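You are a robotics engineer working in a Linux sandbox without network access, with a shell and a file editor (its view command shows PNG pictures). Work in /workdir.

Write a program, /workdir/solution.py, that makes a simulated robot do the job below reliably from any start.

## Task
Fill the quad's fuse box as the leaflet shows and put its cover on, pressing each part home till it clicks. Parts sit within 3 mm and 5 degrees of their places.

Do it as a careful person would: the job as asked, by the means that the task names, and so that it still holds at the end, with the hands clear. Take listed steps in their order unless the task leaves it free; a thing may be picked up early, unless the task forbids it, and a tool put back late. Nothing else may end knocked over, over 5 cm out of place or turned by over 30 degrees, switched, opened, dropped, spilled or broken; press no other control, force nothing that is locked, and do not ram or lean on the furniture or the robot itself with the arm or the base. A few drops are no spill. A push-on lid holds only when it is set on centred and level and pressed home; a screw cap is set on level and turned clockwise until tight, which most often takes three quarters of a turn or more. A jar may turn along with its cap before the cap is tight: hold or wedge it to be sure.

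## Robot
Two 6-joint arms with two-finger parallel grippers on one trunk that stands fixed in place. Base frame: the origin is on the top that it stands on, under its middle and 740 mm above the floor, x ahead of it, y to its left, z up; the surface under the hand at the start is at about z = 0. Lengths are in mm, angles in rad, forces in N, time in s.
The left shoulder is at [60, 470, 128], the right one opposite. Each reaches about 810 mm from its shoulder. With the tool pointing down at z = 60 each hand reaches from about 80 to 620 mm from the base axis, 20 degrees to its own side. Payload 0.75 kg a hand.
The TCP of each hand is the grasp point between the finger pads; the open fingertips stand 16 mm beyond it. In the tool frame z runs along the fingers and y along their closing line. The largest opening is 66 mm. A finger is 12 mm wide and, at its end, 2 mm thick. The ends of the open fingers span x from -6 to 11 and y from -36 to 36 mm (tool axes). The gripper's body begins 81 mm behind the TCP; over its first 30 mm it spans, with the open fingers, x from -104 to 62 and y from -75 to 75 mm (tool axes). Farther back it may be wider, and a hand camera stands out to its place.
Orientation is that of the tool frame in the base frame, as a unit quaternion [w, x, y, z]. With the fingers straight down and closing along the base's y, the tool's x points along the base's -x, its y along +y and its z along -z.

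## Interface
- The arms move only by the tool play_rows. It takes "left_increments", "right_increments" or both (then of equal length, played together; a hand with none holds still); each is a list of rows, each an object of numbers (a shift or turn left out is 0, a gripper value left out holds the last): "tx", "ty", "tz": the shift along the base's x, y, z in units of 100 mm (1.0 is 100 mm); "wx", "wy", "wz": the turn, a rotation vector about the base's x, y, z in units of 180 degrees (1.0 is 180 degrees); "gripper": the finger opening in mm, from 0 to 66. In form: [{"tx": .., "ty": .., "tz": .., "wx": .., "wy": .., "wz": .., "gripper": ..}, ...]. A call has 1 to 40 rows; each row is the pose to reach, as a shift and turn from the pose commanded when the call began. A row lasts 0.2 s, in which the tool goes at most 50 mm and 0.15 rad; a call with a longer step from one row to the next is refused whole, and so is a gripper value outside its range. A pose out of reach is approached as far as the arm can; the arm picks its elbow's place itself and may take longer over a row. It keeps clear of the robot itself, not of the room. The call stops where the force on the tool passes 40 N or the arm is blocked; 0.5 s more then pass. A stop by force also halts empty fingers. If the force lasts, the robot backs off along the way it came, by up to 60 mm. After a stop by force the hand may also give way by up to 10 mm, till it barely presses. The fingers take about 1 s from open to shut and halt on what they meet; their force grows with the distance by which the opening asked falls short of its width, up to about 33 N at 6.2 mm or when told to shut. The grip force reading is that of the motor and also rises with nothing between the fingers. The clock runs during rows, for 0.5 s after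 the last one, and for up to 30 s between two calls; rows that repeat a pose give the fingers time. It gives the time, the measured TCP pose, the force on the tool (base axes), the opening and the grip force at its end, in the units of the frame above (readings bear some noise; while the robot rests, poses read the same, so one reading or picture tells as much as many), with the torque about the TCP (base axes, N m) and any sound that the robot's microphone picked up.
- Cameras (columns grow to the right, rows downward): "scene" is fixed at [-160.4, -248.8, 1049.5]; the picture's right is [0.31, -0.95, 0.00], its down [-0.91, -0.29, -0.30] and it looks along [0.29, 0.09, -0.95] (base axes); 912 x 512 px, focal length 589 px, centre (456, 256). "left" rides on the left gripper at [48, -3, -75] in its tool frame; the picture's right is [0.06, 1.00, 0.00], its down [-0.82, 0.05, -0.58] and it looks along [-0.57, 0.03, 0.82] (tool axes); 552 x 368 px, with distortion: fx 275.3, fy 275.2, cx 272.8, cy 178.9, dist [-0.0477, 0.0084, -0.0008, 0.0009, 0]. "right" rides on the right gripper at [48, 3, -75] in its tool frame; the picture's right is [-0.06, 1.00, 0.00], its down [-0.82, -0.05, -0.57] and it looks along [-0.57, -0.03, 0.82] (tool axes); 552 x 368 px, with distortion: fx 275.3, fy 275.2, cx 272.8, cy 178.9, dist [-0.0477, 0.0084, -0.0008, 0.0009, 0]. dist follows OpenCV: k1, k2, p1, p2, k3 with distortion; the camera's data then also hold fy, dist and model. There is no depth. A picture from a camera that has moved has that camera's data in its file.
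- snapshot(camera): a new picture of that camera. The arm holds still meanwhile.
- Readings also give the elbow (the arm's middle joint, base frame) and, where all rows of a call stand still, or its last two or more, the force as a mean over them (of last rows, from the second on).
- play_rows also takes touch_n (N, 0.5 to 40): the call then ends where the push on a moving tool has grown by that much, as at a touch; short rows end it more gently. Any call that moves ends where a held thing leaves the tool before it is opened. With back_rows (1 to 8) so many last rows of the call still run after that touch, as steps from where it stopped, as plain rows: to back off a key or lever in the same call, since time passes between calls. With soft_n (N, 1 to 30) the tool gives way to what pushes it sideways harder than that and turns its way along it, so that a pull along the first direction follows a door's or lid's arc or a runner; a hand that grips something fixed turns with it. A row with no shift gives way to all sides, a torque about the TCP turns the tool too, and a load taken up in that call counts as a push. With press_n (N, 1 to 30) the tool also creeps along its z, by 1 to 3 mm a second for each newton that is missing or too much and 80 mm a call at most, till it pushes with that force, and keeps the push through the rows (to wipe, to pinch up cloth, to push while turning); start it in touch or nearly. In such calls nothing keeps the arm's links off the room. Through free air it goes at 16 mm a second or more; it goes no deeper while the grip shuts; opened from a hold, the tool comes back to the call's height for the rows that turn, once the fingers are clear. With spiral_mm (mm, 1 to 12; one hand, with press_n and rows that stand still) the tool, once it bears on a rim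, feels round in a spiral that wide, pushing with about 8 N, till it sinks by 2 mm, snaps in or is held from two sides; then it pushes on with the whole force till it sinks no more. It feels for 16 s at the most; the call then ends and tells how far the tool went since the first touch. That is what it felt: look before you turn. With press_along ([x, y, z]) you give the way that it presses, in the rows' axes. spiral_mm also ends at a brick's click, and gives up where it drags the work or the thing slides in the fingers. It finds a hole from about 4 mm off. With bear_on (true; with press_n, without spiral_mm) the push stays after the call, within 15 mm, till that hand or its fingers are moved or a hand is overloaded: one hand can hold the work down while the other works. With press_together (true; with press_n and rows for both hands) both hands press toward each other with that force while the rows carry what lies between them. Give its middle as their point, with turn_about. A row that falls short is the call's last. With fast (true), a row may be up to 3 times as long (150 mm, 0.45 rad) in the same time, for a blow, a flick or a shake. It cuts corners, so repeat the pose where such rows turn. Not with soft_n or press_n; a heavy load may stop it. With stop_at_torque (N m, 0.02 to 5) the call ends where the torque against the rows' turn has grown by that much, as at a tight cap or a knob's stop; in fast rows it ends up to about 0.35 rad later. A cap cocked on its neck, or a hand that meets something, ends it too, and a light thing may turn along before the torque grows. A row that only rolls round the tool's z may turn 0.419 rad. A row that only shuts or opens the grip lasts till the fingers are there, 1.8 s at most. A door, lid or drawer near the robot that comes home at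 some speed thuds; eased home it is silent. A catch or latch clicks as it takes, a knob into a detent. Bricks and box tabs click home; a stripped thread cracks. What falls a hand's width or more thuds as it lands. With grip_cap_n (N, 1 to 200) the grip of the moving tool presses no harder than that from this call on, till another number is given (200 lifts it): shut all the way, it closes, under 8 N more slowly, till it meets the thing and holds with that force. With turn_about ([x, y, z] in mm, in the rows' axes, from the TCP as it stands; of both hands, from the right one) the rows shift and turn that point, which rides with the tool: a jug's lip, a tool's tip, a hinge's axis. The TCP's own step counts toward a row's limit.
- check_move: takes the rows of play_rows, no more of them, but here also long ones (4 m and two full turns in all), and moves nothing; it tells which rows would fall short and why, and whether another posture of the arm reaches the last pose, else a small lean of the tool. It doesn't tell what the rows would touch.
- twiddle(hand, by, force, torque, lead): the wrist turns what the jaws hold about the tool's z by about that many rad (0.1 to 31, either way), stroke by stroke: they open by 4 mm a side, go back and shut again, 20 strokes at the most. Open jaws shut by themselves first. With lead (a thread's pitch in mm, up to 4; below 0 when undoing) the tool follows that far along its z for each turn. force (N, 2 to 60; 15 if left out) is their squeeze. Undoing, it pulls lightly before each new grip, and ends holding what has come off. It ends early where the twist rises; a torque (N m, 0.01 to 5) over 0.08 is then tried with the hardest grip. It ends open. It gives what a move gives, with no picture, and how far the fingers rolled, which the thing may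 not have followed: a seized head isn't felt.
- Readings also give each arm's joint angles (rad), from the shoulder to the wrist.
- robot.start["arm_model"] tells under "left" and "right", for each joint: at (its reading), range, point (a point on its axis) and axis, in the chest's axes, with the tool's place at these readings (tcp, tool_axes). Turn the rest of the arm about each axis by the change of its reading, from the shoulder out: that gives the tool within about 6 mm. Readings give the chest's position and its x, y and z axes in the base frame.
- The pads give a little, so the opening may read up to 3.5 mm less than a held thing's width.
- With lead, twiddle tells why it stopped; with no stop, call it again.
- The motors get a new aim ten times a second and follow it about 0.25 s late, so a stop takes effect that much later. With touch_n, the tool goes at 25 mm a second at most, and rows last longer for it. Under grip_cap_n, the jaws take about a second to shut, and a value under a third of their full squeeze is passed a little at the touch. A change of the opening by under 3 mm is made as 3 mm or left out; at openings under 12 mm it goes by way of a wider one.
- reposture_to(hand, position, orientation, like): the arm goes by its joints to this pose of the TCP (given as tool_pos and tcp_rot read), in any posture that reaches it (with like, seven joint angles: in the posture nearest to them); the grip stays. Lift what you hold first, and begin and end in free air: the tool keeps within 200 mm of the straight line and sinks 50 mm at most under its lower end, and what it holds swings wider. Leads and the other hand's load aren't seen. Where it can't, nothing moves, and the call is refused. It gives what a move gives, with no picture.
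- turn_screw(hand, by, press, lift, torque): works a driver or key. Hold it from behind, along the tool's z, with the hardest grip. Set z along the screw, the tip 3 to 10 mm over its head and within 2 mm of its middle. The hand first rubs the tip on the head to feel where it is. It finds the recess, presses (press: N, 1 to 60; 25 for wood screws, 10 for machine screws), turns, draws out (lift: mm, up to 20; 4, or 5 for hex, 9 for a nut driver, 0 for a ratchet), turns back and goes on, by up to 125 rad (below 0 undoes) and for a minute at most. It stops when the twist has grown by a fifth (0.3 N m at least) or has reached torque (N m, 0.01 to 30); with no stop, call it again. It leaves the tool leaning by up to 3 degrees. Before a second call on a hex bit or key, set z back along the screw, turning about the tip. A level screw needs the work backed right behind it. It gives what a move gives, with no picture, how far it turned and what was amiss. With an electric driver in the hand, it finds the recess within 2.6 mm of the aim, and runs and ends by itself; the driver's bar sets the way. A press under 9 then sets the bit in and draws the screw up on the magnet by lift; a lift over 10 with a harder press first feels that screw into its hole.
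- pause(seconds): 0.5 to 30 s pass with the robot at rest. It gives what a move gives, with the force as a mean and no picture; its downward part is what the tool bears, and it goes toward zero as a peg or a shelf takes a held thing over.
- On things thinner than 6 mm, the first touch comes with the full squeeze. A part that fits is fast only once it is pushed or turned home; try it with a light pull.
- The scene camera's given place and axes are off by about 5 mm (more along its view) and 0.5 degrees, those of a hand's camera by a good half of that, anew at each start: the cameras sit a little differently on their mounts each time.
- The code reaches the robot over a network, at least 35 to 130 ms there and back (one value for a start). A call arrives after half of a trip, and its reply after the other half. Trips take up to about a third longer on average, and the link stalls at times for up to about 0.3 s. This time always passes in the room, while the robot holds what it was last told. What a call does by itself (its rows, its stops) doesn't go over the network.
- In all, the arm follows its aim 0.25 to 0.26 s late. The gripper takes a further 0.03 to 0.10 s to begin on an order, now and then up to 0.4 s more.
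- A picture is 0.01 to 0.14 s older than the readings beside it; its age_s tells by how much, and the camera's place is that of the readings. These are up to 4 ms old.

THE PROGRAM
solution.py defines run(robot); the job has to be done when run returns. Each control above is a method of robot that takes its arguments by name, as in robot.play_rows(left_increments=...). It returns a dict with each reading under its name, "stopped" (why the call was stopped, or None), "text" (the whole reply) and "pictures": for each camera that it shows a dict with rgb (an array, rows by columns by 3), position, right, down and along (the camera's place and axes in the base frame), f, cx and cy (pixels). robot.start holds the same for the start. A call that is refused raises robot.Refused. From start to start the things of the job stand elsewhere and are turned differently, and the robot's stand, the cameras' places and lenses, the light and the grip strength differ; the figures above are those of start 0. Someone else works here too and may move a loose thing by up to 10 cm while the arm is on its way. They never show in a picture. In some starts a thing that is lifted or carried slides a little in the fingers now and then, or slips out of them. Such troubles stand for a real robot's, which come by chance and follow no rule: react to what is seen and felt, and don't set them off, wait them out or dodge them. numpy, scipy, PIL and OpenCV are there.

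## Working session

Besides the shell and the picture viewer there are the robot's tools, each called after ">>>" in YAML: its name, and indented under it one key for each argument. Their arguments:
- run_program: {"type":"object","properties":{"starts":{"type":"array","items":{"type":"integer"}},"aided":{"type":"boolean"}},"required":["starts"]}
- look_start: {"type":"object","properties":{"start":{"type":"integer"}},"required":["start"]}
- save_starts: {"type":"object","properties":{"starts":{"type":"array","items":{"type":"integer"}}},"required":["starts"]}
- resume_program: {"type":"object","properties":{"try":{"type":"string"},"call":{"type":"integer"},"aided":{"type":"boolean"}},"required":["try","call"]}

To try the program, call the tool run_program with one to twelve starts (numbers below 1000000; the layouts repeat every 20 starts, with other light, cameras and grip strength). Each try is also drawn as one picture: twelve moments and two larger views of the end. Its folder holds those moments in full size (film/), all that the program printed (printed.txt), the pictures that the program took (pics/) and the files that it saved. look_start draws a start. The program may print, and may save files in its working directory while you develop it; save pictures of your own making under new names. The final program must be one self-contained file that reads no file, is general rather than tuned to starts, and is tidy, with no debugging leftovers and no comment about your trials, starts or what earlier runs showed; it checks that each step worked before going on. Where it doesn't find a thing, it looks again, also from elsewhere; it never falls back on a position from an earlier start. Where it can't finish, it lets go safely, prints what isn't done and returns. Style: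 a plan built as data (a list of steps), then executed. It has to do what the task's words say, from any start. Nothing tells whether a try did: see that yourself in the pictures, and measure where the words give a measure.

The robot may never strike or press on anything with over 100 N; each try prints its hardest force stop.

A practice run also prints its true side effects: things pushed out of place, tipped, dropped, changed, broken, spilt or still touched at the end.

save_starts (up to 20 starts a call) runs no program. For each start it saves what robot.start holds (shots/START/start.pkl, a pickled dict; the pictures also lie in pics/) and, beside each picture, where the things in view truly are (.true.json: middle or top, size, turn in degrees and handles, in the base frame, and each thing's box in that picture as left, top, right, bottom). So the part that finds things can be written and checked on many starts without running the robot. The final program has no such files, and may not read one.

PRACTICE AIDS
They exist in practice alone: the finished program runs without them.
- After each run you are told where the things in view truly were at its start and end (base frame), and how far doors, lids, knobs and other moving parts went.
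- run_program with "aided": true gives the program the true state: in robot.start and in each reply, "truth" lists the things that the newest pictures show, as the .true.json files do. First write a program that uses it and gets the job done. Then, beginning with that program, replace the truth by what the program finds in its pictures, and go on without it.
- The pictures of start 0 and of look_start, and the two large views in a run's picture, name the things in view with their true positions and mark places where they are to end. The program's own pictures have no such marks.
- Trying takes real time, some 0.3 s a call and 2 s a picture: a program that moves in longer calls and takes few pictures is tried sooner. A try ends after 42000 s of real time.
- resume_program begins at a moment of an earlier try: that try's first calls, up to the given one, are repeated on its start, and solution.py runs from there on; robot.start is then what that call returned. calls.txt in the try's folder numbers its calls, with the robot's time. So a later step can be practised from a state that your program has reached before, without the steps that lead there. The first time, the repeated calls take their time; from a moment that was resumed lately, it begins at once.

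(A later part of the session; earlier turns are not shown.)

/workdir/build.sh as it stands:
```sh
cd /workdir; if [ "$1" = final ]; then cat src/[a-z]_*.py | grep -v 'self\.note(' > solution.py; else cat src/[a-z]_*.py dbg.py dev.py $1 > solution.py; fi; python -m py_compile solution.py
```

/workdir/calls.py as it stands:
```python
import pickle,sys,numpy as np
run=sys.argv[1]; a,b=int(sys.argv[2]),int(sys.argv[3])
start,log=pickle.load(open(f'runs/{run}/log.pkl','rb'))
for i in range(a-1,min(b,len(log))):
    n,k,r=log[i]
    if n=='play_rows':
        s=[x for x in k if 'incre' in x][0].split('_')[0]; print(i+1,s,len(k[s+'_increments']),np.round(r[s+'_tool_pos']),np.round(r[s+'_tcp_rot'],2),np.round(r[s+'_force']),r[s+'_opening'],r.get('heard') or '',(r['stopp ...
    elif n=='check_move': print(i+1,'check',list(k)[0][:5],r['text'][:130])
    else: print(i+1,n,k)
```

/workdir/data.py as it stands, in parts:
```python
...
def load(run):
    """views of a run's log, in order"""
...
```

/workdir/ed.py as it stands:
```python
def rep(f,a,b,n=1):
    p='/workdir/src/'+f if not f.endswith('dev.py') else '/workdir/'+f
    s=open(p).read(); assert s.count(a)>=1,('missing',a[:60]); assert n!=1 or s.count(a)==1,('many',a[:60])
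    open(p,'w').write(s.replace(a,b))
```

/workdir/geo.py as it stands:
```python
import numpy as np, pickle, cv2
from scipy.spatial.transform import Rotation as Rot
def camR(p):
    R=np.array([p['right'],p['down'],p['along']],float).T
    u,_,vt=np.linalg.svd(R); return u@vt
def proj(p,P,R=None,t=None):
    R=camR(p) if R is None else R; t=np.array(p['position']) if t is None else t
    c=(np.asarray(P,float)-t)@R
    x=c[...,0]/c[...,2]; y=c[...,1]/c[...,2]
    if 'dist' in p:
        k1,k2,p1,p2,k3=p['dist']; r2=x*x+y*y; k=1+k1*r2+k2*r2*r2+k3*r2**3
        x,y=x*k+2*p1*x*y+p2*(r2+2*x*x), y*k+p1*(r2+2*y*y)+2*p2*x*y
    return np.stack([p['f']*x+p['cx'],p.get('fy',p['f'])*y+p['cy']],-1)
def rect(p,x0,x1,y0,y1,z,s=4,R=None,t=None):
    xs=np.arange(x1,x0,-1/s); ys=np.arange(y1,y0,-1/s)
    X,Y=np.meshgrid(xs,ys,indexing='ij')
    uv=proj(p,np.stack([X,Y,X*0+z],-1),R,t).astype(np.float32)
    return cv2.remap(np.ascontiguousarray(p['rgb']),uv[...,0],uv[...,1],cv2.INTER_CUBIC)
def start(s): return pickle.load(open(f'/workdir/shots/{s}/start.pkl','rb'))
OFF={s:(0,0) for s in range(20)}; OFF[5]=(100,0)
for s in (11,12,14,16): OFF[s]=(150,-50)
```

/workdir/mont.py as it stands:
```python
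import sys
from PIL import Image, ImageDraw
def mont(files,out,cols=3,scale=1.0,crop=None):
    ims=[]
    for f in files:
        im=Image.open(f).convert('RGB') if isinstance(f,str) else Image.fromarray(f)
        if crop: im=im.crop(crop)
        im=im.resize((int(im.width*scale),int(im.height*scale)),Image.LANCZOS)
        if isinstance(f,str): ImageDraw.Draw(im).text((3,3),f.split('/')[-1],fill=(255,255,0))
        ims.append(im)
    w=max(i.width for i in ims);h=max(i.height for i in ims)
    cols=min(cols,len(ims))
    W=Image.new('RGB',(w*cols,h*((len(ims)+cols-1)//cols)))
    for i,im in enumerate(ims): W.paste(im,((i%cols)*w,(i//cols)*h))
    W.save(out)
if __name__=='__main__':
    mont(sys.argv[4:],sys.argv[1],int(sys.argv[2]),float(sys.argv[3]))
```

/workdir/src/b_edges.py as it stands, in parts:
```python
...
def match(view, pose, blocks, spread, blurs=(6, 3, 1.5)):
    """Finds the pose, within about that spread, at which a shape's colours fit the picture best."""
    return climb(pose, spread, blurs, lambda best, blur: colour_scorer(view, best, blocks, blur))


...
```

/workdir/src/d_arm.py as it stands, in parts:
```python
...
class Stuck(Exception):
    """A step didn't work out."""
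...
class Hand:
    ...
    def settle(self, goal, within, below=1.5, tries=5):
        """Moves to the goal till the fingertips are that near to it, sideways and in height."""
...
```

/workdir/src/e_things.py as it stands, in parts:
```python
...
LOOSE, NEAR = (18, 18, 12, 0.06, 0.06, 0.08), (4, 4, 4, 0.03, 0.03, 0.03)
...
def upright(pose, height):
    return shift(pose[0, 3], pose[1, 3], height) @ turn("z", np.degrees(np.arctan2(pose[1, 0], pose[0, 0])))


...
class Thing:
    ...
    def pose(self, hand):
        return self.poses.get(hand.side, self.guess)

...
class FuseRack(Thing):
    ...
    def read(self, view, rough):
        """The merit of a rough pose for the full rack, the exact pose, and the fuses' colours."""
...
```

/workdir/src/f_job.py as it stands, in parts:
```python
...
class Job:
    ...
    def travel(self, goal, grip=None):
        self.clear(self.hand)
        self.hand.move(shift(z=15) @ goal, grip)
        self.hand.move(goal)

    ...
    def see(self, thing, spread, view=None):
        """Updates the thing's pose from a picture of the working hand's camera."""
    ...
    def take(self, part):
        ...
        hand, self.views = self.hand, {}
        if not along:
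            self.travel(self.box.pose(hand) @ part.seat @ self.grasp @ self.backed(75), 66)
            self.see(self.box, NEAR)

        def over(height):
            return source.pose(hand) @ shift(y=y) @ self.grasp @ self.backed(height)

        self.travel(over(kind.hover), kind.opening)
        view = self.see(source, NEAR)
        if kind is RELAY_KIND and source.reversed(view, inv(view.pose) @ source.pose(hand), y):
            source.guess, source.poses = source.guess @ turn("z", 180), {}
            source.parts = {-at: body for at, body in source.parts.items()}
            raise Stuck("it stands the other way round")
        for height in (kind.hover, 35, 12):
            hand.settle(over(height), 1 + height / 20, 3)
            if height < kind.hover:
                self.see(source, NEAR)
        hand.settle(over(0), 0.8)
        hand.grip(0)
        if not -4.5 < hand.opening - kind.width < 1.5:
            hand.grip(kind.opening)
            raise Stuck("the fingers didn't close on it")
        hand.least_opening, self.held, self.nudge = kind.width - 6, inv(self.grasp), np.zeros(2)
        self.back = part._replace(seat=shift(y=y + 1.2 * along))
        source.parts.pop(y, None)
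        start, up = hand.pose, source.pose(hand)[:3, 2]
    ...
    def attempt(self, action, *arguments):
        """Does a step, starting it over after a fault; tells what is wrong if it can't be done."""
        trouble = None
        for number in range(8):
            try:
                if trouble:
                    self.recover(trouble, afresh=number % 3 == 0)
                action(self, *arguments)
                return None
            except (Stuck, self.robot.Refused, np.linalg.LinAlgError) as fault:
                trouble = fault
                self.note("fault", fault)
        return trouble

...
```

```bash
cd /workdir; cp -r src src_bak027; cat ed.py; python - <<'E'
from ed import rep
rep('f_job.py','''        self.travel(over(kind.hover), kind.opening)
        view = self.see(source, NEAR)
''','''        def look_down(height):
            view = self.see(source, NEAR)
            if np.linalg.norm((over(height) - hand.pose)[:2, 3]) > 4 + height / 2:
                source.guess = upright(source.pose(hand), source.height)
                raise Stuck(f"the {source.name} has been moved")
            return view

        self.travel(over(kind.hover), kind.opening)
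        view = look_down(kind.hover)
''')
rep('f_job.py','''            if height < kind.hover:
                self.see(source, NEAR)
''','''            if height < kind.hover:
                look_down(height)
''')
E
python - <<'E'
import pickle,glob,numpy as np
# how far the see at low heights moves the source, in past runs
import re
v={}
for f in glob.glob('/workdir/runs/02[3-7]_*/notes.txt'):
    for l in open(f):
        m=re.match(r'(\d+) see (fuse rack|relay rack|cover) m (\S+) w (\S+) sl \S+ \[(.*)\]',l)
        if m and float(m[3])>0:
            d=np.array(m[5].split(),float); v.setdefault((m[2],m[4]),[]).append(np.hypot(d[0],d[1]))
for k,x in v.items(): print(k,len(x),np.round(np.sort(x)[::-1][:8],1),np.median(x))
E
```

```text
def rep(f,a,b,n=1):
    p='/workdir/src/'+f if not f.endswith('dev.py') else '/workdir/'+f
    s=open(p).read(); assert s.count(a)>=1,('missing',a[:60]); assert n!=1 or s.count(a)==1,('many',a[:60])
    open(p,'w').write(s.replace(a,b))
('relay rack', '18') 26 [60.3 31.  30.8 21.1 20.7 20.6 20.4 20.3] 14.740183747248302
('relay rack', '4') 133 [9.4 7.6 7.1 6.9 6.5 6.  5.4 5.3] 1.6643316977093237
('cover', '18') 26 [99.5 57.9 37.  36.8 32.1 30.7 24.9 23. ] 17.313932160563436
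('cover', '4') 49 [7.8 7.2 6.7 5.5 5.2 5.1 4.9 4.7] 2.137755832643195
('fuse rack', '4') 314 [19.  18.9 16.9 16.  15.5 15.2 14.1 14. ] 1.5132745950421556
('fuse rack', '18') 1 [48.5] 48.52319033204639
```

```bash
cd /workdir; python - <<'E'
from ed import rep
rep('f_job.py','''        def look_down(height):
            view = self.see(source, NEAR)
            if np.linalg.norm((over(height) - hand.pose)[:2, 3]) > 4 + height / 2:
''','''        def look_down(height, leeway):
            view = self.see(source, NEAR)
            if np.linalg.norm((over(height) - hand.pose)[:2, 3]) > leeway:
''')
rep('f_job.py','view = look_down(kind.hover)','view = look_down(kind.hover, 50)')
rep('f_job.py','''        for height in (kind.hover, 35, 12):
            hand.settle(over(height), 1 + height / 20, 3)
            if height < kind.hover:
                look_down(height)
''','''        hand.settle(over(kind.hover), 5, 3)
        for height, leeway in ((35, 15), (12, 8)):
            hand.settle(over(height), 1 + height / 20, 3)
            look_down(height, leeway)
''')
rep('f_job.py','except (Stuck, self.robot.Refused, np.linalg.LinAlgError) as fault','except (Stuck, self.robot.Refused, ValueError, cv2.error) as fault')
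E
sh build.sh
```

```text
(no output)
```

>>> run_program:
  starts: [1020,1021,1022,1023,1024,1025,1026,1027,1028,1029,1030,1031]

```text
start 1020: the program ran to its end; ended at 697 s after 474 calls; force stops 0; side effects: none; picture: runs/028_start1020/film.png
truly, at the start (base frame, mm): yellow maxi fuse middle [128.0, 100.0, 23.0], turned -90.0 degrees; green maxi fuse middle [128.0, 220.0, 23.0], turned -90.0 degrees; orange maxi fuse middle [128.0, 60.0, 23.0], turned -90.0 degrees; red maxi fuse middle [128.0, 140.0, 23.0], turned -90.0 degrees; blue maxi fuse middle [128.0, 260.0, 23.0], turned -90.0 degrees; cube relay middle [103.0, -281.0, 26.0], turned -90.0 degrees; cube relay middle [103.0, -339.0, 26.0], turned -90.0 degrees; clear fuse cover middle [194.0, -312.0, 23.0], turned -105.0 degrees; fuse box leaflet middle [396.0, -359.0, 133.0], turned -79.0 degrees; white maxi fuse middle [128.0, 180.0, 23.0], turned -90.0 degrees; flashlight middle [438.0, 485.0, 22.0], turned -35.0 degrees
truly, at the end (base frame, mm): yellow maxi fuse middle [127.0, -47.0, 39.0], turned -90.0 degrees; green maxi fuse middle [128.0, -101.0, 38.0], turned -90.0 degrees; orange maxi fuse middle [128.0, -83.0, 38.0], turned -90.0 degrees; red maxi fuse middle [128.0, -29.0, 38.0], turned -90.0 degrees; blue maxi fuse middle [128.0, -65.0, 38.0], turned -90.0 degrees; cube relay middle [128.0, -129.0, 41.0], turned -90.0 degrees; cube relay middle [128.0, -163.0, 40.0], turned -90.0 degrees; clear fuse cover middle [128.0, -100.0, 40.0], turned -90.0 degrees; fuse box leaflet middle [396.0, -359.0, 133.0], turned -79.0 degrees; flashlight middle [438.0, 485.0, 22.0], turned -35.0 degrees; white maxi fuse middle [128.0, 180.0, 23.0], turned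 -90.0 degrees
The fuse box is filled and covered.
MB 230 cpu 211

start 1021: the program ran to its end; ended at 673 s after 466 calls; force stops 0; side effects: none; picture: runs/028_start1021/film.png
truly, at the start (base frame, mm): yellow maxi fuse middle [128.0, 100.0, 23.0], turned -90.0 degrees; green maxi fuse middle [128.0, 220.0, 23.0], turned -90.0 degrees; orange maxi fuse middle [128.0, 60.0, 23.0], turned -90.0 degrees; red maxi fuse middle [128.0, 140.0, 23.0], turned -90.0 degrees; blue maxi fuse middle [128.0, 260.0, 23.0], turned -90.0 degrees; cube relay middle [103.0, -281.0, 26.0], turned -90.0 degrees; cube relay middle [103.0, -339.0, 26.0], turned -90.0 degrees; clear fuse cover middle [215.0, -375.0, 23.0], turned -84.0 degrees; fuse box leaflet middle [383.0, -355.0, 133.0], turned -84.0 degrees; white maxi fuse middle [128.0, 180.0, 23.0], turned -90.0 degrees; flashlight middle [438.0, 485.0, 22.0], turned -35.0 degrees
truly, at the end (base frame, mm): yellow maxi fuse middle [128.0, -47.0, 38.0], turned -90.0 degrees; green maxi fuse middle [128.0, -101.0, 38.0], turned -90.0 degrees; orange maxi fuse middle [128.0, -83.0, 38.0], turned -90.0 degrees; red maxi fuse middle [128.0, -29.0, 38.0], turned -90.0 degrees; blue maxi fuse middle [128.0, -65.0, 38.0], turned -90.0 degrees; cube relay middle [128.0, -129.0, 40.0], turned -90.0 degrees; cube relay middle [128.0, -163.0, 41.0], turned -90.0 degrees; clear fuse cover middle [128.0, -100.0, 40.0], turned -90.0 degrees; fuse box leaflet middle [383.0, -355.0, 133.0], turned -84.0 degrees; flashlight middle [438.0, 485.0, 22.0], turned -35.0 degrees; white maxi fuse middle [128.0, 180.0, 23.0], turned -90.0 degrees
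The fuse box is filled and covered.
MB 230 cpu 212

start 1022: the program ran to its end; ended at 705 s after 485 calls; force stops 0; side effects: none; picture: runs/028_start1022/film.png
truly, at the start (base frame, mm): yellow maxi fuse middle [128.0, 100.0, 23.0], turned -90.0 degrees; green maxi fuse middle [128.0, 220.0, 23.0], turned -90.0 degrees; orange maxi fuse middle [128.0, 60.0, 23.0], turned -90.0 degrees; red maxi fuse middle [128.0, 140.0, 23.0], turned -90.0 degrees; blue maxi fuse middle [128.0, 260.0, 23.0], turned -90.0 degrees; cube relay middle [103.0, -281.0, 26.0], turned -90.0 degrees; cube relay middle [103.0, -339.0, 26.0], turned -90.0 degrees; clear fuse cover middle [212.0, -307.0, 23.0], turned -95.0 degrees; fuse box leaflet middle [412.0, -336.0, 133.0], turned -76.0 degrees; white maxi fuse middle [128.0, 180.0, 23.0], turned -90.0 degrees; flashlight middle [438.0, 485.0, 22.0], turned -35.0 degrees
truly, at the end (base frame, mm): yellow maxi fuse middle [129.0, -47.0, 38.0], turned -90.0 degrees; green maxi fuse middle [128.0, -101.0, 38.0], turned -90.0 degrees; orange maxi fuse middle [128.0, -83.0, 38.0], turned -90.0 degrees; red maxi fuse middle [129.0, -29.0, 38.0], turned -90.0 degrees; blue maxi fuse middle [128.0, -65.0, 38.0], turned -90.0 degrees; cube relay middle [128.0, -129.0, 40.0], turned -90.0 degrees; cube relay middle [128.0, -163.0, 40.0], turned -90.0 degrees; clear fuse cover middle [128.0, -100.0, 40.0], turned -90.0 degrees; fuse box leaflet middle [412.0, -336.0, 133.0], turned -76.0 degrees; flashlight middle [438.0, 485.0, 22.0], turned -35.0 degrees; white maxi fuse middle [128.0, 180.0, 23.0], turned -90.0 degrees
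449 FAULT it caught on the box's edge
The fuse box is filled and covered.
MB 230 cpu 217

start 1023: the program ran to its end; ended at 780 s after 528 calls; force stops 0; side effects: none; picture: runs/028_start1023/film.png
truly, at the start (base frame, mm): yellow maxi fuse middle [128.0, 100.0, 23.0], turned -90.0 degrees; green maxi fuse middle [128.0, 220.0, 23.0], turned -90.0 degrees; orange maxi fuse middle [128.0, 60.0, 23.0], turned -90.0 degrees; red maxi fuse middle [128.0, 140.0, 23.0], turned -90.0 degrees; blue maxi fuse middle [128.0, 260.0, 23.0], turned -90.0 degrees; cube relay middle [103.0, -281.0, 26.0], turned -90.0 degrees; cube relay middle [103.0, -339.0, 26.0], turned -90.0 degrees; clear fuse cover middle [197.0, -316.0, 23.0], turned -91.0 degrees; fuse box leaflet middle [404.0, -342.0, 133.0], turned -82.0 degrees; white maxi fuse middle [128.0, 180.0, 23.0], turned -90.0 degrees; flashlight middle [438.0, 485.0, 22.0], turned -35.0 degrees
truly, at the end (base frame, mm): yellow maxi fuse middle [127.0, -47.0, 38.0], turned -90.0 degrees; green maxi fuse middle [128.0, -101.0, 38.0], turned -90.0 degrees; orange maxi fuse middle [127.0, -83.0, 38.0], turned -90.0 degrees; red maxi fuse middle [127.0, -29.0, 38.0], turned -90.0 degrees; blue maxi fuse middle [128.0, -65.0, 38.0], turned -90.0 degrees; cube relay middle [128.0, -129.0, 40.0], turned -90.0 degrees; cube relay middle [128.0, -163.0, 40.0], turned -90.0 degrees; clear fuse cover middle [128.0, -100.0, 40.0], turned -90.0 degrees; fuse box leaflet middle [404.0, -342.0, 133.0], turned -82.0 degrees; flashlight middle [438.0, 485.0, 22.0], turned -35.0 degrees; white maxi fuse middle [128.0, 180.0, 23.0], turned -90.0 degrees
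287 HEARD pop
288 FAULT it sat crooked
The fuse box is filled and covered.
MB 230 cpu 243

start 1024: the program ran to its end; ended at 698 s after 469 calls; force stops 0; side effects: none; picture: runs/028_start1024/film.png
truly, at the start (base frame, mm): yellow maxi fuse middle [128.0, 100.0, 23.0], turned -90.0 degrees; green maxi fuse middle [128.0, 220.0, 23.0], turned -90.0 degrees; orange maxi fuse middle [128.0, 60.0, 23.0], turned -90.0 degrees; red maxi fuse middle [128.0, 140.0, 23.0], turned -90.0 degrees; blue maxi fuse middle [128.0, 260.0, 23.0], turned -90.0 degrees; cube relay middle [103.0, -281.0, 26.0], turned -90.0 degrees; cube relay middle [103.0, -339.0, 26.0], turned -90.0 degrees; clear fuse cover middle [209.0, -307.0, 23.0], turned -77.0 degrees; fuse box leaflet middle [423.0, -333.0, 133.0], turned -78.0 degrees; white maxi fuse middle [128.0, 180.0, 23.0], turned -90.0 degrees; flashlight middle [438.0, 485.0, 22.0], turned -35.0 degrees
truly, at the end (base frame, mm): yellow maxi fuse middle [128.0, -47.0, 38.0], turned -90.0 degrees; green maxi fuse middle [128.0, -101.0, 38.0], turned -90.0 degrees; orange maxi fuse middle [127.0, -83.0, 38.0], turned -90.0 degrees; red maxi fuse middle [127.0, -29.0, 38.0], turned -90.0 degrees; blue maxi fuse middle [127.0, -65.0, 38.0], turned -90.0 degrees; cube relay middle [128.0, -129.0, 40.0], turned -90.0 degrees; cube relay middle [128.0, -163.0, 40.0], turned -90.0 degrees; clear fuse cover middle [128.0, -100.0, 40.0], turned -90.0 degrees; fuse box leaflet middle [423.0, -333.0, 133.0], turned -78.0 degrees; flashlight middle [438.0, 485.0, 22.0], turned -35.0 degrees; white maxi fuse middle [128.0, 180.0, 23.0], turned -90.0 degrees
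The fuse box is filled and covered.
MB 230 cpu 216

start 1025: the program ran to its end; ended at 576 s after 368 calls; force stops 0; side effects: none; picture: runs/028_start1025/film.png
truly, at the start (base frame, mm): yellow maxi fuse middle [228.0, 100.0, 23.0], turned -90.0 degrees; green maxi fuse middle [228.0, 220.0, 23.0], turned -90.0 degrees; orange maxi fuse middle [228.0, 60.0, 23.0], turned -90.0 degrees; red maxi fuse middle [228.0, 140.0, 23.0], turned -90.0 degrees; blue maxi fuse middle [228.0, 260.0, 23.0], turned -90.0 degrees; cube relay middle [203.0, -281.0, 26.0], turned -90.0 degrees; cube relay middle [203.0, -339.0, 26.0], turned -90.0 degrees; clear fuse cover middle [274.0, -357.0, 23.0], turned -98.0 degrees; white maxi fuse middle [228.0, 180.0, 23.0], turned -90.0 degrees; fuse box leaflet middle [502.0, -354.0, 133.0], turned -79.0 degrees
truly, at the end (base frame, mm): yellow maxi fuse middle [229.0, -47.0, 38.0], turned -90.0 degrees; green maxi fuse middle [228.0, -101.0, 38.0], turned -90.0 degrees; orange maxi fuse middle [227.0, -83.0, 38.0], turned -90.0 degrees; red maxi fuse middle [228.0, -29.0, 38.0], turned -90.0 degrees; blue maxi fuse middle [229.0, -65.0, 38.0], turned -90.0 degrees; cube relay middle [216.0, -218.0, 16.0], turned 75.0 degrees; cube relay middle [228.0, -129.0, 40.0], turned -90.0 degrees; clear fuse cover middle [315.0, -403.0, 23.0], turned -97.0 degrees; fuse box leaflet middle [502.0, -354.0, 133.0], turned -79.0 degrees; white maxi fuse middle [228.0, 180.0, 23.0], turned -90.0 degrees; flashlight middle [538.0, 485.0, 22.0], turned -35.0 degrees
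306 FAULT it slipped out of the fingers
362 FAULT there is no relay left
364 FAULT there is no relay left
366 FAULT there is no relay left
366 FAULT there is no relay left
366 FAULT there is no relay left
366 FAULT there is no relay left
366 FAULT there is no relay left
366 FAULT there is no relay left
Stopped: there is no relay left. Not done: fit the lamps relay, find the cover, fit the cover
MB 230 cpu 176

start 1026: the program ran to its end; ended at 706 s after 491 calls; force stops 0; side effects: none; picture: runs/028_start1026/film.png
truly, at the start (base frame, mm): yellow maxi fuse middle [128.0, 100.0, 23.0], turned -90.0 degrees; green maxi fuse middle [128.0, 220.0, 23.0], turned -90.0 degrees; orange maxi fuse middle [128.0, 60.0, 23.0], turned -90.0 degrees; red maxi fuse middle [128.0, 140.0, 23.0], turned -90.0 degrees; blue maxi fuse middle [128.0, 260.0, 23.0], turned -90.0 degrees; cube relay middle [103.0, -281.0, 26.0], turned -90.0 degrees; cube relay middle [103.0, -339.0, 26.0], turned -90.0 degrees; clear fuse cover middle [198.0, -269.0, 23.0], turned -105.0 degrees; white maxi fuse middle [128.0, 180.0, 23.0], turned -90.0 degrees; fuse box leaflet middle [377.0, -332.0, 133.0], turned -87.0 degrees; flashlight middle [438.0, 485.0, 22.0], turned -35.0 degrees
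truly, at the end (base frame, mm): yellow maxi fuse middle [129.0, -47.0, 38.0], turned -90.0 degrees; green maxi fuse middle [128.0, -101.0, 38.0], turned -90.0 degrees; orange maxi fuse middle [128.0, -83.0, 37.0], turned -90.0 degrees; red maxi fuse middle [129.0, -29.0, 38.0], turned -90.0 degrees; blue maxi fuse middle [128.0, -65.0, 37.0], turned -90.0 degrees; cube relay middle [128.0, -129.0, 41.0], turned -90.0 degrees; cube relay middle [128.0, -163.0, 40.0], turned -90.0 degrees; clear fuse cover middle [128.0, -100.0, 40.0], turned -90.0 degrees; fuse box leaflet middle [377.0, -332.0, 133.0], turned -87.0 degrees; flashlight middle [438.0, 485.0, 22.0], turned -35.0 degrees; white maxi fuse middle [128.0, 180.0, 23.0], turned -90.0 degrees
The fuse box is filled and covered.
MB 230 cpu 213

start 1027: the program ran to its end; ended at 725 s after 501 calls; force stops 0; side effects: none; picture: runs/028_start1027/film.png
truly, at the start (base frame, mm): yellow maxi fuse middle [128.0, 100.0, 23.0], turned -90.0 degrees; green maxi fuse middle [128.0, 220.0, 23.0], turned -90.0 degrees; orange maxi fuse middle [128.0, 60.0, 23.0], turned -90.0 degrees; red maxi fuse middle [128.0, 140.0, 23.0], turned -90.0 degrees; blue maxi fuse middle [128.0, 260.0, 23.0], turned -90.0 degrees; cube relay middle [103.0, -281.0, 26.0], turned -90.0 degrees; cube relay middle [103.0, -339.0, 26.0], turned -90.0 degrees; clear fuse cover middle [212.0, -279.0, 23.0], turned -100.0 degrees; fuse box leaflet middle [373.0, -312.0, 133.0], turned -91.0 degrees; white maxi fuse middle [128.0, 180.0, 23.0], turned -90.0 degrees; flashlight middle [438.0, 485.0, 22.0], turned -35.0 degrees
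truly, at the end (base frame, mm): yellow maxi fuse middle [129.0, -47.0, 38.0], turned -90.0 degrees; green maxi fuse middle [129.0, -101.0, 38.0], turned -90.0 degrees; orange maxi fuse middle [129.0, -83.0, 38.0], turned -90.0 degrees; red maxi fuse middle [129.0, -29.0, 37.0], turned -90.0 degrees; blue maxi fuse middle [129.0, -65.0, 38.0], turned -90.0 degrees; cube relay middle [128.0, -129.0, 40.0], turned -90.0 degrees; cube relay middle [128.0, -163.0, 40.0], turned -89.0 degrees; clear fuse cover middle [128.0, -100.0, 40.0], turned -90.0 degrees; fuse box leaflet middle [373.0, -312.0, 133.0], turned -91.0 degrees; flashlight middle [438.0, 485.0, 22.0], turned -35.0 degrees; white maxi fuse middle [128.0, 180.0, 23.0], turned -90.0 degrees
282 HEARD pop
283 FAULT it sat crooked
The fuse box is filled and covered.
MB 230 cpu 236

start 1028: the program ran to its end; ended at 669 s after 446 calls; force stops 0; side effects: none; picture: runs/028_start1028/film.png
truly, at the start (base frame, mm): yellow maxi fuse middle [128.0, 100.0, 23.0], turned -90.0 degrees; green maxi fuse middle [128.0, 220.0, 23.0], turned -90.0 degrees; orange maxi fuse middle [128.0, 60.0, 23.0], turned -90.0 degrees; red maxi fuse middle [128.0, 140.0, 23.0], turned -90.0 degrees; blue maxi fuse middle [128.0, 260.0, 23.0], turned -90.0 degrees; cube relay middle [103.0, -281.0, 26.0], turned -90.0 degrees; cube relay middle [103.0, -339.0, 26.0], turned -90.0 degrees; clear fuse cover middle [248.0, -317.0, 23.0], turned -104.0 degrees; fuse box leaflet middle [420.0, -343.0, 133.0], turned -91.0 degrees; white maxi fuse middle [128.0, 180.0, 23.0], turned -90.0 degrees; flashlight middle [438.0, 485.0, 22.0], turned -35.0 degrees
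truly, at the end (base frame, mm): yellow maxi fuse middle [128.0, -47.0, 38.0], turned -90.0 degrees; green maxi fuse middle [127.0, -101.0, 38.0], turned -90.0 degrees; orange maxi fuse middle [127.0, -83.0, 38.0], turned -90.0 degrees; red maxi fuse middle [127.0, -29.0, 38.0], turned -90.0 degrees; blue maxi fuse middle [127.0, -65.0, 38.0], turned -90.0 degrees; cube relay middle [128.0, -129.0, 41.0], turned -90.0 degrees; cube relay middle [128.0, -162.0, 41.0], turned -91.0 degrees; clear fuse cover middle [128.0, -100.0, 40.0], turned -90.0 degrees; fuse box leaflet middle [420.0, -343.0, 133.0], turned -91.0 degrees; flashlight middle [438.0, 485.0, 22.0], turned -35.0 degrees; white maxi fuse middle [128.0, 180.0, 23.0], turned -90.0 degrees
The fuse box is filled and covered.
MB 230 cpu 213

start 1029: the program ran to its end; ended at 755 s after 507 calls; force stops 0; side effects: none; picture: runs/028_start1029/film.png
truly, at the start (base frame, mm): yellow maxi fuse middle [128.0, 100.0, 23.0], turned -90.0 degrees; green maxi fuse middle [128.0, 220.0, 23.0], turned -90.0 degrees; orange maxi fuse middle [128.0, 60.0, 23.0], turned -90.0 degrees; red maxi fuse middle [128.0, 140.0, 23.0], turned -90.0 degrees; blue maxi fuse middle [128.0, 260.0, 23.0], turned -90.0 degrees; cube relay middle [103.0, -281.0, 26.0], turned -90.0 degrees; cube relay middle [103.0, -339.0, 26.0], turned -90.0 degrees; clear fuse cover middle [238.0, -345.0, 23.0], turned -110.0 degrees; fuse box leaflet middle [440.0, -320.0, 133.0], turned -85.0 degrees; white maxi fuse middle [128.0, 180.0, 23.0], turned -90.0 degrees; flashlight middle [438.0, 485.0, 22.0], turned -35.0 degrees
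truly, at the end (base frame, mm): yellow maxi fuse middle [129.0, -47.0, 38.0], turned -90.0 degrees; green maxi fuse middle [128.0, -101.0, 38.0], turned -90.0 degrees; orange maxi fuse middle [128.0, -83.0, 38.0], turned -90.0 degrees; red maxi fuse middle [129.0, -29.0, 39.0], turned -90.0 degrees; blue maxi fuse middle [129.0, -65.0, 38.0], turned -90.0 degrees; cube relay middle [128.0, -129.0, 41.0], turned -90.0 degrees; cube relay middle [128.0, -163.0, 41.0], turned -90.0 degrees; clear fuse cover middle [128.0, -100.0, 40.0], turned -90.0 degrees; fuse box leaflet middle [440.0, -320.0, 133.0], turned -85.0 degrees; flashlight middle [438.0, 485.0, 22.0], turned -35.0 degrees; white maxi fuse middle [128.0, 180.0, 23.0], turned -90.0 degrees
341 HEARD pop
341 FAULT it sat crooked
The fuse box is filled and covered.
MB 230 cpu 235

start 1030: the program ran to its end; ended at 686 s after 481 calls; force stops 0; side effects: none; picture: runs/028_start1030/film.png
truly, at the start (base frame, mm): yellow maxi fuse middle [128.0, 100.0, 23.0], turned -90.0 degrees; green maxi fuse middle [128.0, 220.0, 23.0], turned -90.0 degrees; orange maxi fuse middle [128.0, 60.0, 23.0], turned -90.0 degrees; red maxi fuse middle [128.0, 140.0, 23.0], turned -90.0 degrees; blue maxi fuse middle [128.0, 260.0, 23.0], turned -90.0 degrees; cube relay middle [103.0, -281.0, 26.0], turned -90.0 degrees; cube relay middle [103.0, -339.0, 26.0], turned -90.0 degrees; clear fuse cover middle [187.0, -325.0, 23.0], turned -76.0 degrees; fuse box leaflet middle [375.0, -326.0, 133.0], turned -86.0 degrees; white maxi fuse middle [128.0, 180.0, 23.0], turned -90.0 degrees; flashlight middle [438.0, 485.0, 22.0], turned -35.0 degrees
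truly, at the end (base frame, mm): yellow maxi fuse middle [129.0, -47.0, 38.0], turned -90.0 degrees; green maxi fuse middle [129.0, -101.0, 38.0], turned -90.0 degrees; orange maxi fuse middle [128.0, -83.0, 38.0], turned -90.0 degrees; red maxi fuse middle [128.0, -29.0, 38.0], turned -90.0 degrees; blue maxi fuse middle [129.0, -65.0, 38.0], turned -90.0 degrees; cube relay middle [128.0, -129.0, 41.0], turned -90.0 degrees; cube relay middle [128.0, -163.0, 41.0], turned -89.0 degrees; clear fuse cover middle [128.0, -100.0, 40.0], turned -90.0 degrees; fuse box leaflet middle [375.0, -326.0, 133.0], turned -86.0 degrees; flashlight middle [438.0, 485.0, 22.0], turned -35.0 degrees; white maxi fuse middle [128.0, 180.0, 23.0], turned -90.0 degrees
The fuse box is filled and covered.
MB 230 cpu 217

start 1031: the program ran to its end; ended at 768 s after 505 calls; force stops 0; side effects: none; picture: runs/028_start1031/film.png
truly, at the start (base frame, mm): yellow maxi fuse middle [278.0, 50.0, 23.0], turned -90.0 degrees; green maxi fuse middle [278.0, 170.0, 23.0], turned -90.0 degrees; orange maxi fuse middle [278.0, 10.0, 23.0], turned -90.0 degrees; red maxi fuse middle [278.0, 90.0, 23.0], turned -90.0 degrees; blue maxi fuse middle [278.0, 210.0, 23.0], turned -90.0 degrees; cube relay middle [253.0, -331.0, 26.0], turned -90.0 degrees; cube relay middle [253.0, -389.0, 26.0], turned -90.0 degrees; clear fuse cover middle [335.0, -393.0, 23.0], turned -84.0 degrees; white maxi fuse middle [278.0, 130.0, 23.0], turned -90.0 degrees; fuse box leaflet middle [559.0, -379.0, 133.0], turned -106.0 degrees
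truly, at the end (base frame, mm): yellow maxi fuse middle [277.0, -97.0, 38.0], turned -90.0 degrees; green maxi fuse middle [277.0, -151.0, 38.0], turned -90.0 degrees; orange maxi fuse middle [278.0, -133.0, 38.0], turned -90.0 degrees; red maxi fuse middle [278.0, -79.0, 38.0], turned -90.0 degrees; blue maxi fuse middle [278.0, -115.0, 38.0], turned -90.0 degrees; cube relay middle [278.0, -179.0, 40.0], turned -90.0 degrees; cube relay middle [278.0, -214.0, 41.0], turned -90.0 degrees; clear fuse cover middle [278.0, -150.0, 40.0], turned -90.0 degrees; fuse box leaflet middle [559.0, -379.0, 133.0], turned -106.0 degrees; white maxi fuse middle [278.0, 130.0, 23.0], turned -90.0 degrees
The fuse box is filled and covered.
MB 230 cpu 231
```

```bash
cd /workdir; awk '$1>=280' runs/028_start1025/notes.txt | cut -c1-170 | grep -v sink | head -50; python calls.py 028_start1025 286 312
```

```text
287 see fuse box m 2.60 w 18 sl 4/4 [-23.8 -18.6 -3.3 -3.8 2.2 -0.5]
290 see relay rack m 1.66 w 18 sl 0/0 [-29.7 -12.7 2.2 -2.6 2.9 0.2]
293 see relay rack m 1.75 w 4 sl 0/0 [ 2.1 -0.9 -0.3 -0.5 -0.2 -0.1]
295 see relay rack m 1.80 w 4 sl 0/0 [ 0.7 2.1 0.6 0.1 -0.1 0.2]
305 feel winch relay s 0.88 [-0.9 2.8 1.2 0.2 0.3 -0.1] 26.8
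305 lifted [ -26.1 -142.2] h 37.5 [0.4 1. 0.6] [ 1. 0. -3.]
306 fault it slipped out of the fingers
312 see fuse box m 2.58 w 4 sl 8/8 [ 1.5 -0.5 -0.2 -0.1 -0.4 -0.2]
315 see relay rack m 1.65 w 4 sl 0/0 [-5.1 -1.3 -2. 1.4 0.7 -0.4]
318 see relay rack m 1.74 w 4 sl 0/0 [ 0.7 2. -0.6 0.1 0.3 0.4]
320 see relay rack m 1.66 w 4 sl 0/0 [ 1.6 1.8 0.2 0.3 -0.5 -0.1]
326 feel winch relay s 0.85 [-0.1 0.2 1.5 -1.4 0.1 -0.1] 26.8
326 lifted [ -29.2 -199.6] h 35.5 [2. 1.8 1.1] [ 1. -1. -3.]
330 feel winch relay s 0.82 S [-0. 0.2 1.5 -1.5 0. -0.2] 26.8
330 see fuse box m 2.45 w 2.5 sl 4/4 [ 0.6 0.6 1.2 -0.2 -0.2 -0. ]
330 hover [ -0.3 -11.1] h 61.3 [ 0.2 -0.1 0.1] [ 2. 4. -0.]
332 feel winch relay s 0.85 S [-0. 0.2 1.5 -1.4 0.1 -0.2] 26.8
332 see fuse box m 2.66 w 2.5 sl 3/3 [-0.1 1. 0.8 -0.1 -0.1 -0.1]
332 hover [ 0.1 -9. ] h 43.8 [ 0.3 0.3 -0. ] [1. 0. 2.]
334 feel winch relay s 0.83 S [-0.1 0.4 1.4 -0.5 0.3 -0.3] 26.8
334 see fuse box m 2.59 w 1 sl 2/2 [ 0.5 1.6 -0.2 0.3 0.3 0.3]
334 hover [-0.3 -2.5] h 25.0 [-0.3 -0.4 -0.5] [ 1. -0. 2.]
336 feel winch relay s 0.74 S [-0.2 0.2 1.5 -1.3 0.3 -0.2] 26.8
336 see fuse box m 2.49 w 1 sl 1/1 [-0.4 0.9 0.1 0. 0.1 0.1]
336 hover [ 0.3 -0.5] h 16.6 [ 0.1 -0.2 0.2] [-0. 1. 2.]
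348 feel winch relay s 0.72 S [-0.2 0.4 1.5 -0.7 0.2 -0.3] 26.8
358 relaxed [-0. 1.6] h -0.4 [-0.2 -0. 0.1] [ 2. -2. 3.]
359 feel winch relay s 0.67 S [-0.1 0.3 1.5 -0.7 0.1 -0.2] 26.8
359 clicked [0. 1.6] h -0.4 [-0.1 -0.1 0.1] [ 2. -2. 3.]
362 fault there is no relay left
364 fault there is no relay left
366 fault there is no relay left
366 fault there is no relay left
366 fault there is no relay left
366 fault there is no relay left
366 fault there is no relay left
366 fault there is no relay left
286 right 2 [ 254. -157.  121.] [-0.1  0.7 -0.7 -0.1] [-0.  1.  2.] 66.0  
287 snapshot {'camera': 'right'}
288 right 8 [ 231. -304.  113.] [-0.1  0.7 -0.7 -0.1] [ 2.  2. -0.] 42.0  
289 right 2 [ 230. -304.   91.] [ 0.1  -0.7   0.7   0.09] [-1. -1.  2.] 42.0  
290 snapshot {'camera': 'right'}
291 right 4 [ 205. -312.   94.] [ 0.06 -0.7   0.7   0.09] [3. 2. 0.] 42.0  
292 right 4 [ 202. -304.   73.] [ 0.06 -0.7   0.7   0.09] [0. 0. 2.] 42.0  
293 snapshot {'camera': 'right'}
294 right 4 [ 204. -294.   48.] [ 0.06 -0.7   0.7   0.09] [ 1. -0.  2.] 42.0  
295 snapshot {'camera': 'right'}
296 right 3 [ 203. -288.   38.] [-0.06  0.7  -0.7  -0.09] [0. 0. 2.] 42.0  
297 right 2 [ 203. -286.   37.] [-0.06  0.7  -0.7  -0.09] [-2. -2. -0.] 42.0  
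298 right 2 [ 206. -287.   38.] [-0.06  0.7  -0.7  -0.09] [ 1.  1. -2.] 42.0  
299 right 2 [ 204. -286.   40.] [ 0.06 -0.7   0.7   0.09] [ 3.  2. -1.] 42.0  
300 right 2 [ 205. -288.   37.] [-0.06  0.71 -0.7  -0.09] [-0.  1.  2.] 42.0  
301 right 1 [ 205. -289.   37.] [-0.06  0.7  -0.7  -0.09] [-1.  0.  5.] 26.8  
302 right 2 [ 205. -289.   44.] [-0.06  0.71 -0.7  -0.09] [-0.  1. -4.] 26.8  
303 right 3 [ 205. -288.   55.] [ 0.06 -0.7   0.7   0.09] [-1. -1. -3.] 26.8  
304 right 6 [ 207. -283.   96.] [-0.05  0.7  -0.7  -0.09] [ 1.  0. -3.] 26.8  
305 snapshot {'camera': 'right'}
306 right 8 [ 231. -164.  121.] [-0.06  0.71 -0.7  -0.08] [-1. -1. -1.] 0.0  stopped in row 7 (right hand): the held thing left the tool; the commanded pose is now the measured one
307 right 4 [ 231. -165.  131.] [ 0.05 -0.7   0.7   0.08] [ 0.  1. -2.] 0.0  
308 right 6 [ 233. -163.  175.] [ 0.05 -0.7   0.7   0.08] [-0. -0. -2.] 0.0  
309 check right every row is in reach
310 right 3 [ 233. -171.  138.] [-0.06  0.7  -0.7  -0.08] [-0.  0.  1.] 66.0  
311 right 2 [ 234. -170.  120.] [ 0.06 -0.7   0.7   0.08] [0. 0. 2.] 66.0  
312 snapshot {'camera': 'right'}
```

View /workdir/runs/028_start1025/film.png

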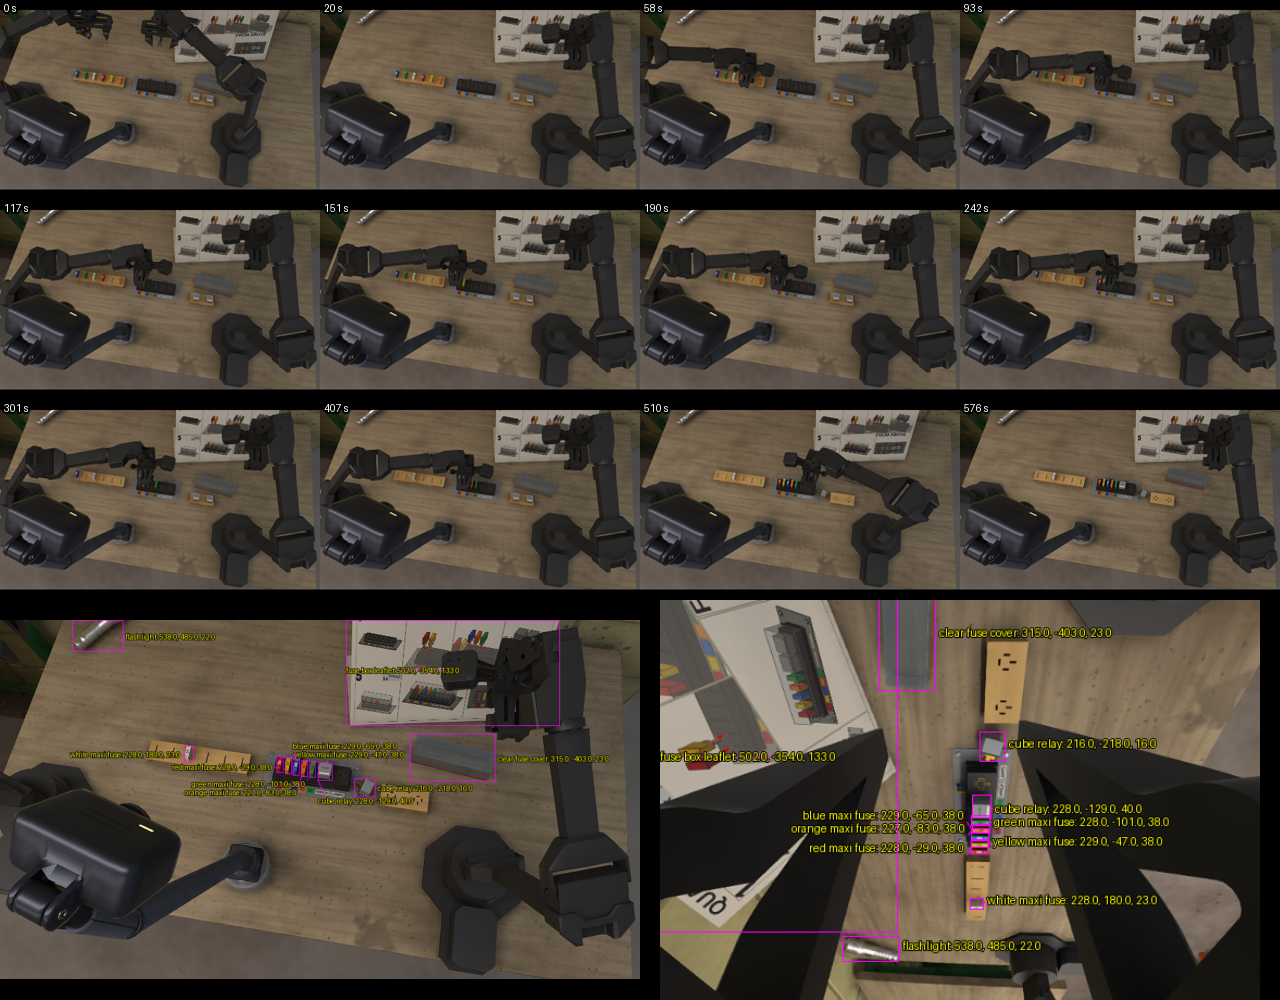

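```bash
cd /workdir; cat slides.py; python slides.py 021 022 023 025 027 028 2>&1 | cut -c1-200 | head -70; grep -l slipped runs/*/printed.txt; cat data.py; cat dev.py | head -5; df -h . | tail -1
```

```text
exec(open('data.py').read())
for d in sorted(x for a in sys.argv[1:] for x in glob.glob(f'runs/{a}_*')):
    try: notes=pickle.load(open(d+'/notes.pkl','rb'))
    except Exception: continue
    out=[]
    for t in notes:
        if t[1]=='feel':
            u=pd(inv(t[4])@t[3])
            if u[2]<-1.6 or abs(u[3])>4: out.append(f'{t[0]} {t[2].split()[0]} z{u[2]:.1f} y{u[1]:.1f} p{u[3]:.0f}')
    if out: print(d[5:],'; '.join(out))
021_start29 469 lamps z-2.1 y2.3 p4; 521 cover z-3.5 y0.2 p0
021_start31 395 winch z-2.4 y-0.2 p-1
022_start27 68 yellow z-2.2 y-0.4 p-1; 425 winch z-0.5 y1.3 p4
022_start29 389 winch z0.4 y-1.0 p-4; 458 lamps z-3.2 y-0.5 p-0
022_start34 391 winch z-6.7 y0.7 p-3; 395 winch z-6.0 y-2.3 p-2; 397 winch z-3.7 y2.0 p-2; 525 winch z-3.4 y-0.3 p-1
023_start1000 229 orange z-1.6 y-1.1 p-1
023_start1002 382 lamps z-5.7 y2.7 p-1
023_start1003 146 green z-2.0 y0.3 p1; 203 orange z-1.8 y0.2 p2; 392 lamps z-6.8 y2.8 p-0; 459 cover z-5.2 y0.5 p1; 470 cover z-3.3 y-0.3 p1
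023_start1005 229 orange z-1.9 y0.2 p1
023_start1006 149 green z-1.6 y-1.0 p1; 260 blue z-1.8 y0.2 p0
023_start1007 193 orange z-2.1 y-0.4 p1; 254 blue z-1.7 y0.2 p0; 307 winch z3.4 y2.3 p4; 379 lamps z-7.3 y3.9 p0
023_start1008 147 green z-1.6 y0.6 p-0; 263 blue z-1.9 y0.2 p1; 382 lamps z-3.2 y-0.1 p-0; 435 cover z-3.4 y-1.0 p1
023_start1009 28 yellow z-1.9 y-0.8 p0; 202 orange z-1.8 y0.3 p1
025_start1004 376 lamps z-5.7 y2.0 p-1
025_start1005 48 yellow z-2.0 y0.7 p1; 164 green z-1.7 y-2.1 p1
025_start1011 44 yellow z-2.2 y0.6 p-1; 329 winch z-4.9 y0.1 p0
025_start1013 31 yellow z-2.8 y-0.8 p1; 227 orange z-0.0 y0.8 p4; 269 blue z-1.9 y0.3 p0
025_start1014 501 cover z-6.3 y-0.1 p-0
025_start1017 203 orange z-2.3 y-0.2 p-0; 390 lamps z-7.8 y3.2 p-1
025_start1018 83 red z-2.2 y-0.1 p1; 135 green z-3.2 y-1.1 p-0; 194 orange z-1.8 y0.1 p0
027_start1001 79 lamps z-2.1 y-0.1 p-1
027_start1010 39 winch z-3.4 y0.7 p3; 85 winch z-1.3 y2.6 p8; 143 lamps z-3.2 y-0.4 p-1
028_start1020 378 lamps z-3.5 y0.1 p0
028_start1022 133 green z-2.1 y-0.5 p-0
028_start1023 251 blue z-1.7 y-0.7 p0
028_start1025 139 green z-2.4 y0.0 p0; 196 orange z-2.3 y0.1 p1
028_start1026 392 lamps z-1.6 y-0.9 p-1
028_start1027 227 orange z-1.6 y-2.4 p-2
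028_start1029 142 green z-1.9 y-1.0 p-0; 256 blue z-2.7 y0.6 p0; 339 winch z0.6 y-1.2 p-5; 347 winch z-0.8 y2.2 p9
runs/022_start27/printed.txt
runs/022_start34/printed.txt
runs/023_start1000/printed.txt
runs/028_start1025/printed.txt
import pickle,glob,time,sys
for f in sorted(glob.glob('/workdir/src/[a-z]_*.py')): exec(compile(open(f).read(),f,'exec'))
exec(open('/workdir/dbg.py').read())
from geo import OFF
from mont import mont
def load(run):
    """views of a run's log, in order"""
    start,log=pickle.load(open(f'/workdir/runs/{run}/log.pkl','rb'))
    tips={}
    for side in ('left','right'):
        v=View(start['pictures'][side]); tool=inv(v.pose)@reading_pose(start,side)
        P,s=find_fingers(v,tool@TIP,start[side+'_opening']); tips[side]=inv(tool)@P
    last=start; out=[]
    for i,(n,k,r) in enumerate(log):
        if n=='snapshot':
            side=k['camera']; v=View(r['pictures'][side]); v.side=side; v.truth=r.get('truth'); v.call=i
            if side=='scene': v.mask=np.zeros((v.height,v.width),np.float32)
            else:
                v.tool=inv(v.pose)@reading_pose(last,side); v.opening=last[side+'_opening']; v.tips=tips[side]; v.mask=finger_mask(v,v.tool@tips[side],v.opening); v.reply=last
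            out.append(v)
        elif 'left_tool_pos' in r: last=r
    return out

NOTES=[]
def _truth(job,hand,part):
    key=part.colour or part.name.split()[-1]
    tr=[t for t in hand.reply.get('truth',[]) or [] if key in t['name']]
/dev/vda        252G  9.4G   72G  12% /
```

```bash
cd /workdir; for r in 022_start34 023_start1000 028_start1025; do echo $r; grep slipped runs/$r/printed.txt; ls runs/$r/pics | tail -8 | tr '\n' ' '; ls runs/$r/film | tr '\n' ' '; echo; done; python - <<'E'
exec(open('data.py').read())
ims=[]
for r,n in (('022_start34',0),('023_start1000',0),('028_start1025',306)):
    n=int([l for l in open(f'runs/{r}/printed.txt') if 'slipped' in l][0].split()[0])
    vs=[v for v in load(r) if v.call>n and v.side!='scene']
    print(r,[v.call for v in vs])
    for v in vs[:2]: ims.append((255*(v.rgb/255.)**.7).astype(np.uint8))
mont(ims,'v/a.png',2,1.35)
E
```

```text
022_start34
432 FAULT it slipped out of the fingers
644_right.json 644_right.png 647_right.json 647_right.png 656_right.json 656_right.png 680_scene.json 680_scene.png 00_0s.png 01_39s.png 02_76s.png 03_115s.png 04_160s.png 05_229s.png 06_356s.png 07_495s.png 08_652s.png 09_740s.png 10_841s.png 11_896s.png 
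023_start1000
382 FAULT it slipped out of the fingers
417_right.json 417_right.png 419_right.json 419_right.png 425_right.json 425_right.png 432_scene.json 432_scene.png 00_0s.png 01_18s.png 02_56s.png 03_82s.png 04_105s.png 05_131s.png 06_176s.png 07_224s.png 08_278s.png 09_347s.png 10_462s.png 11_539s.png 
028_start1025
306 FAULT it slipped out of the fingers
377_right.json 377_right.png 390_right.json 390_right.png 401_right.json 401_right.png 411_scene.json 411_scene.png 00_0s.png 01_20s.png 02_58s.png 03_93s.png 04_117s.png 05_151s.png 06_190s.png 07_242s.png 08_301s.png 09_407s.png 10_510s.png 11_576s.png 
022_start34 [437, 440, 443, 445, 453, 457, 496, 500, 503, 506, 508, 514, 518, 524, 526, 535, 568, 572, 575, 578, 580, 588, 592, 594, 603]
023_start1000 []
028_start1025 [311, 314, 317, 319, 325, 329, 331, 333, 335, 347, 358]
```

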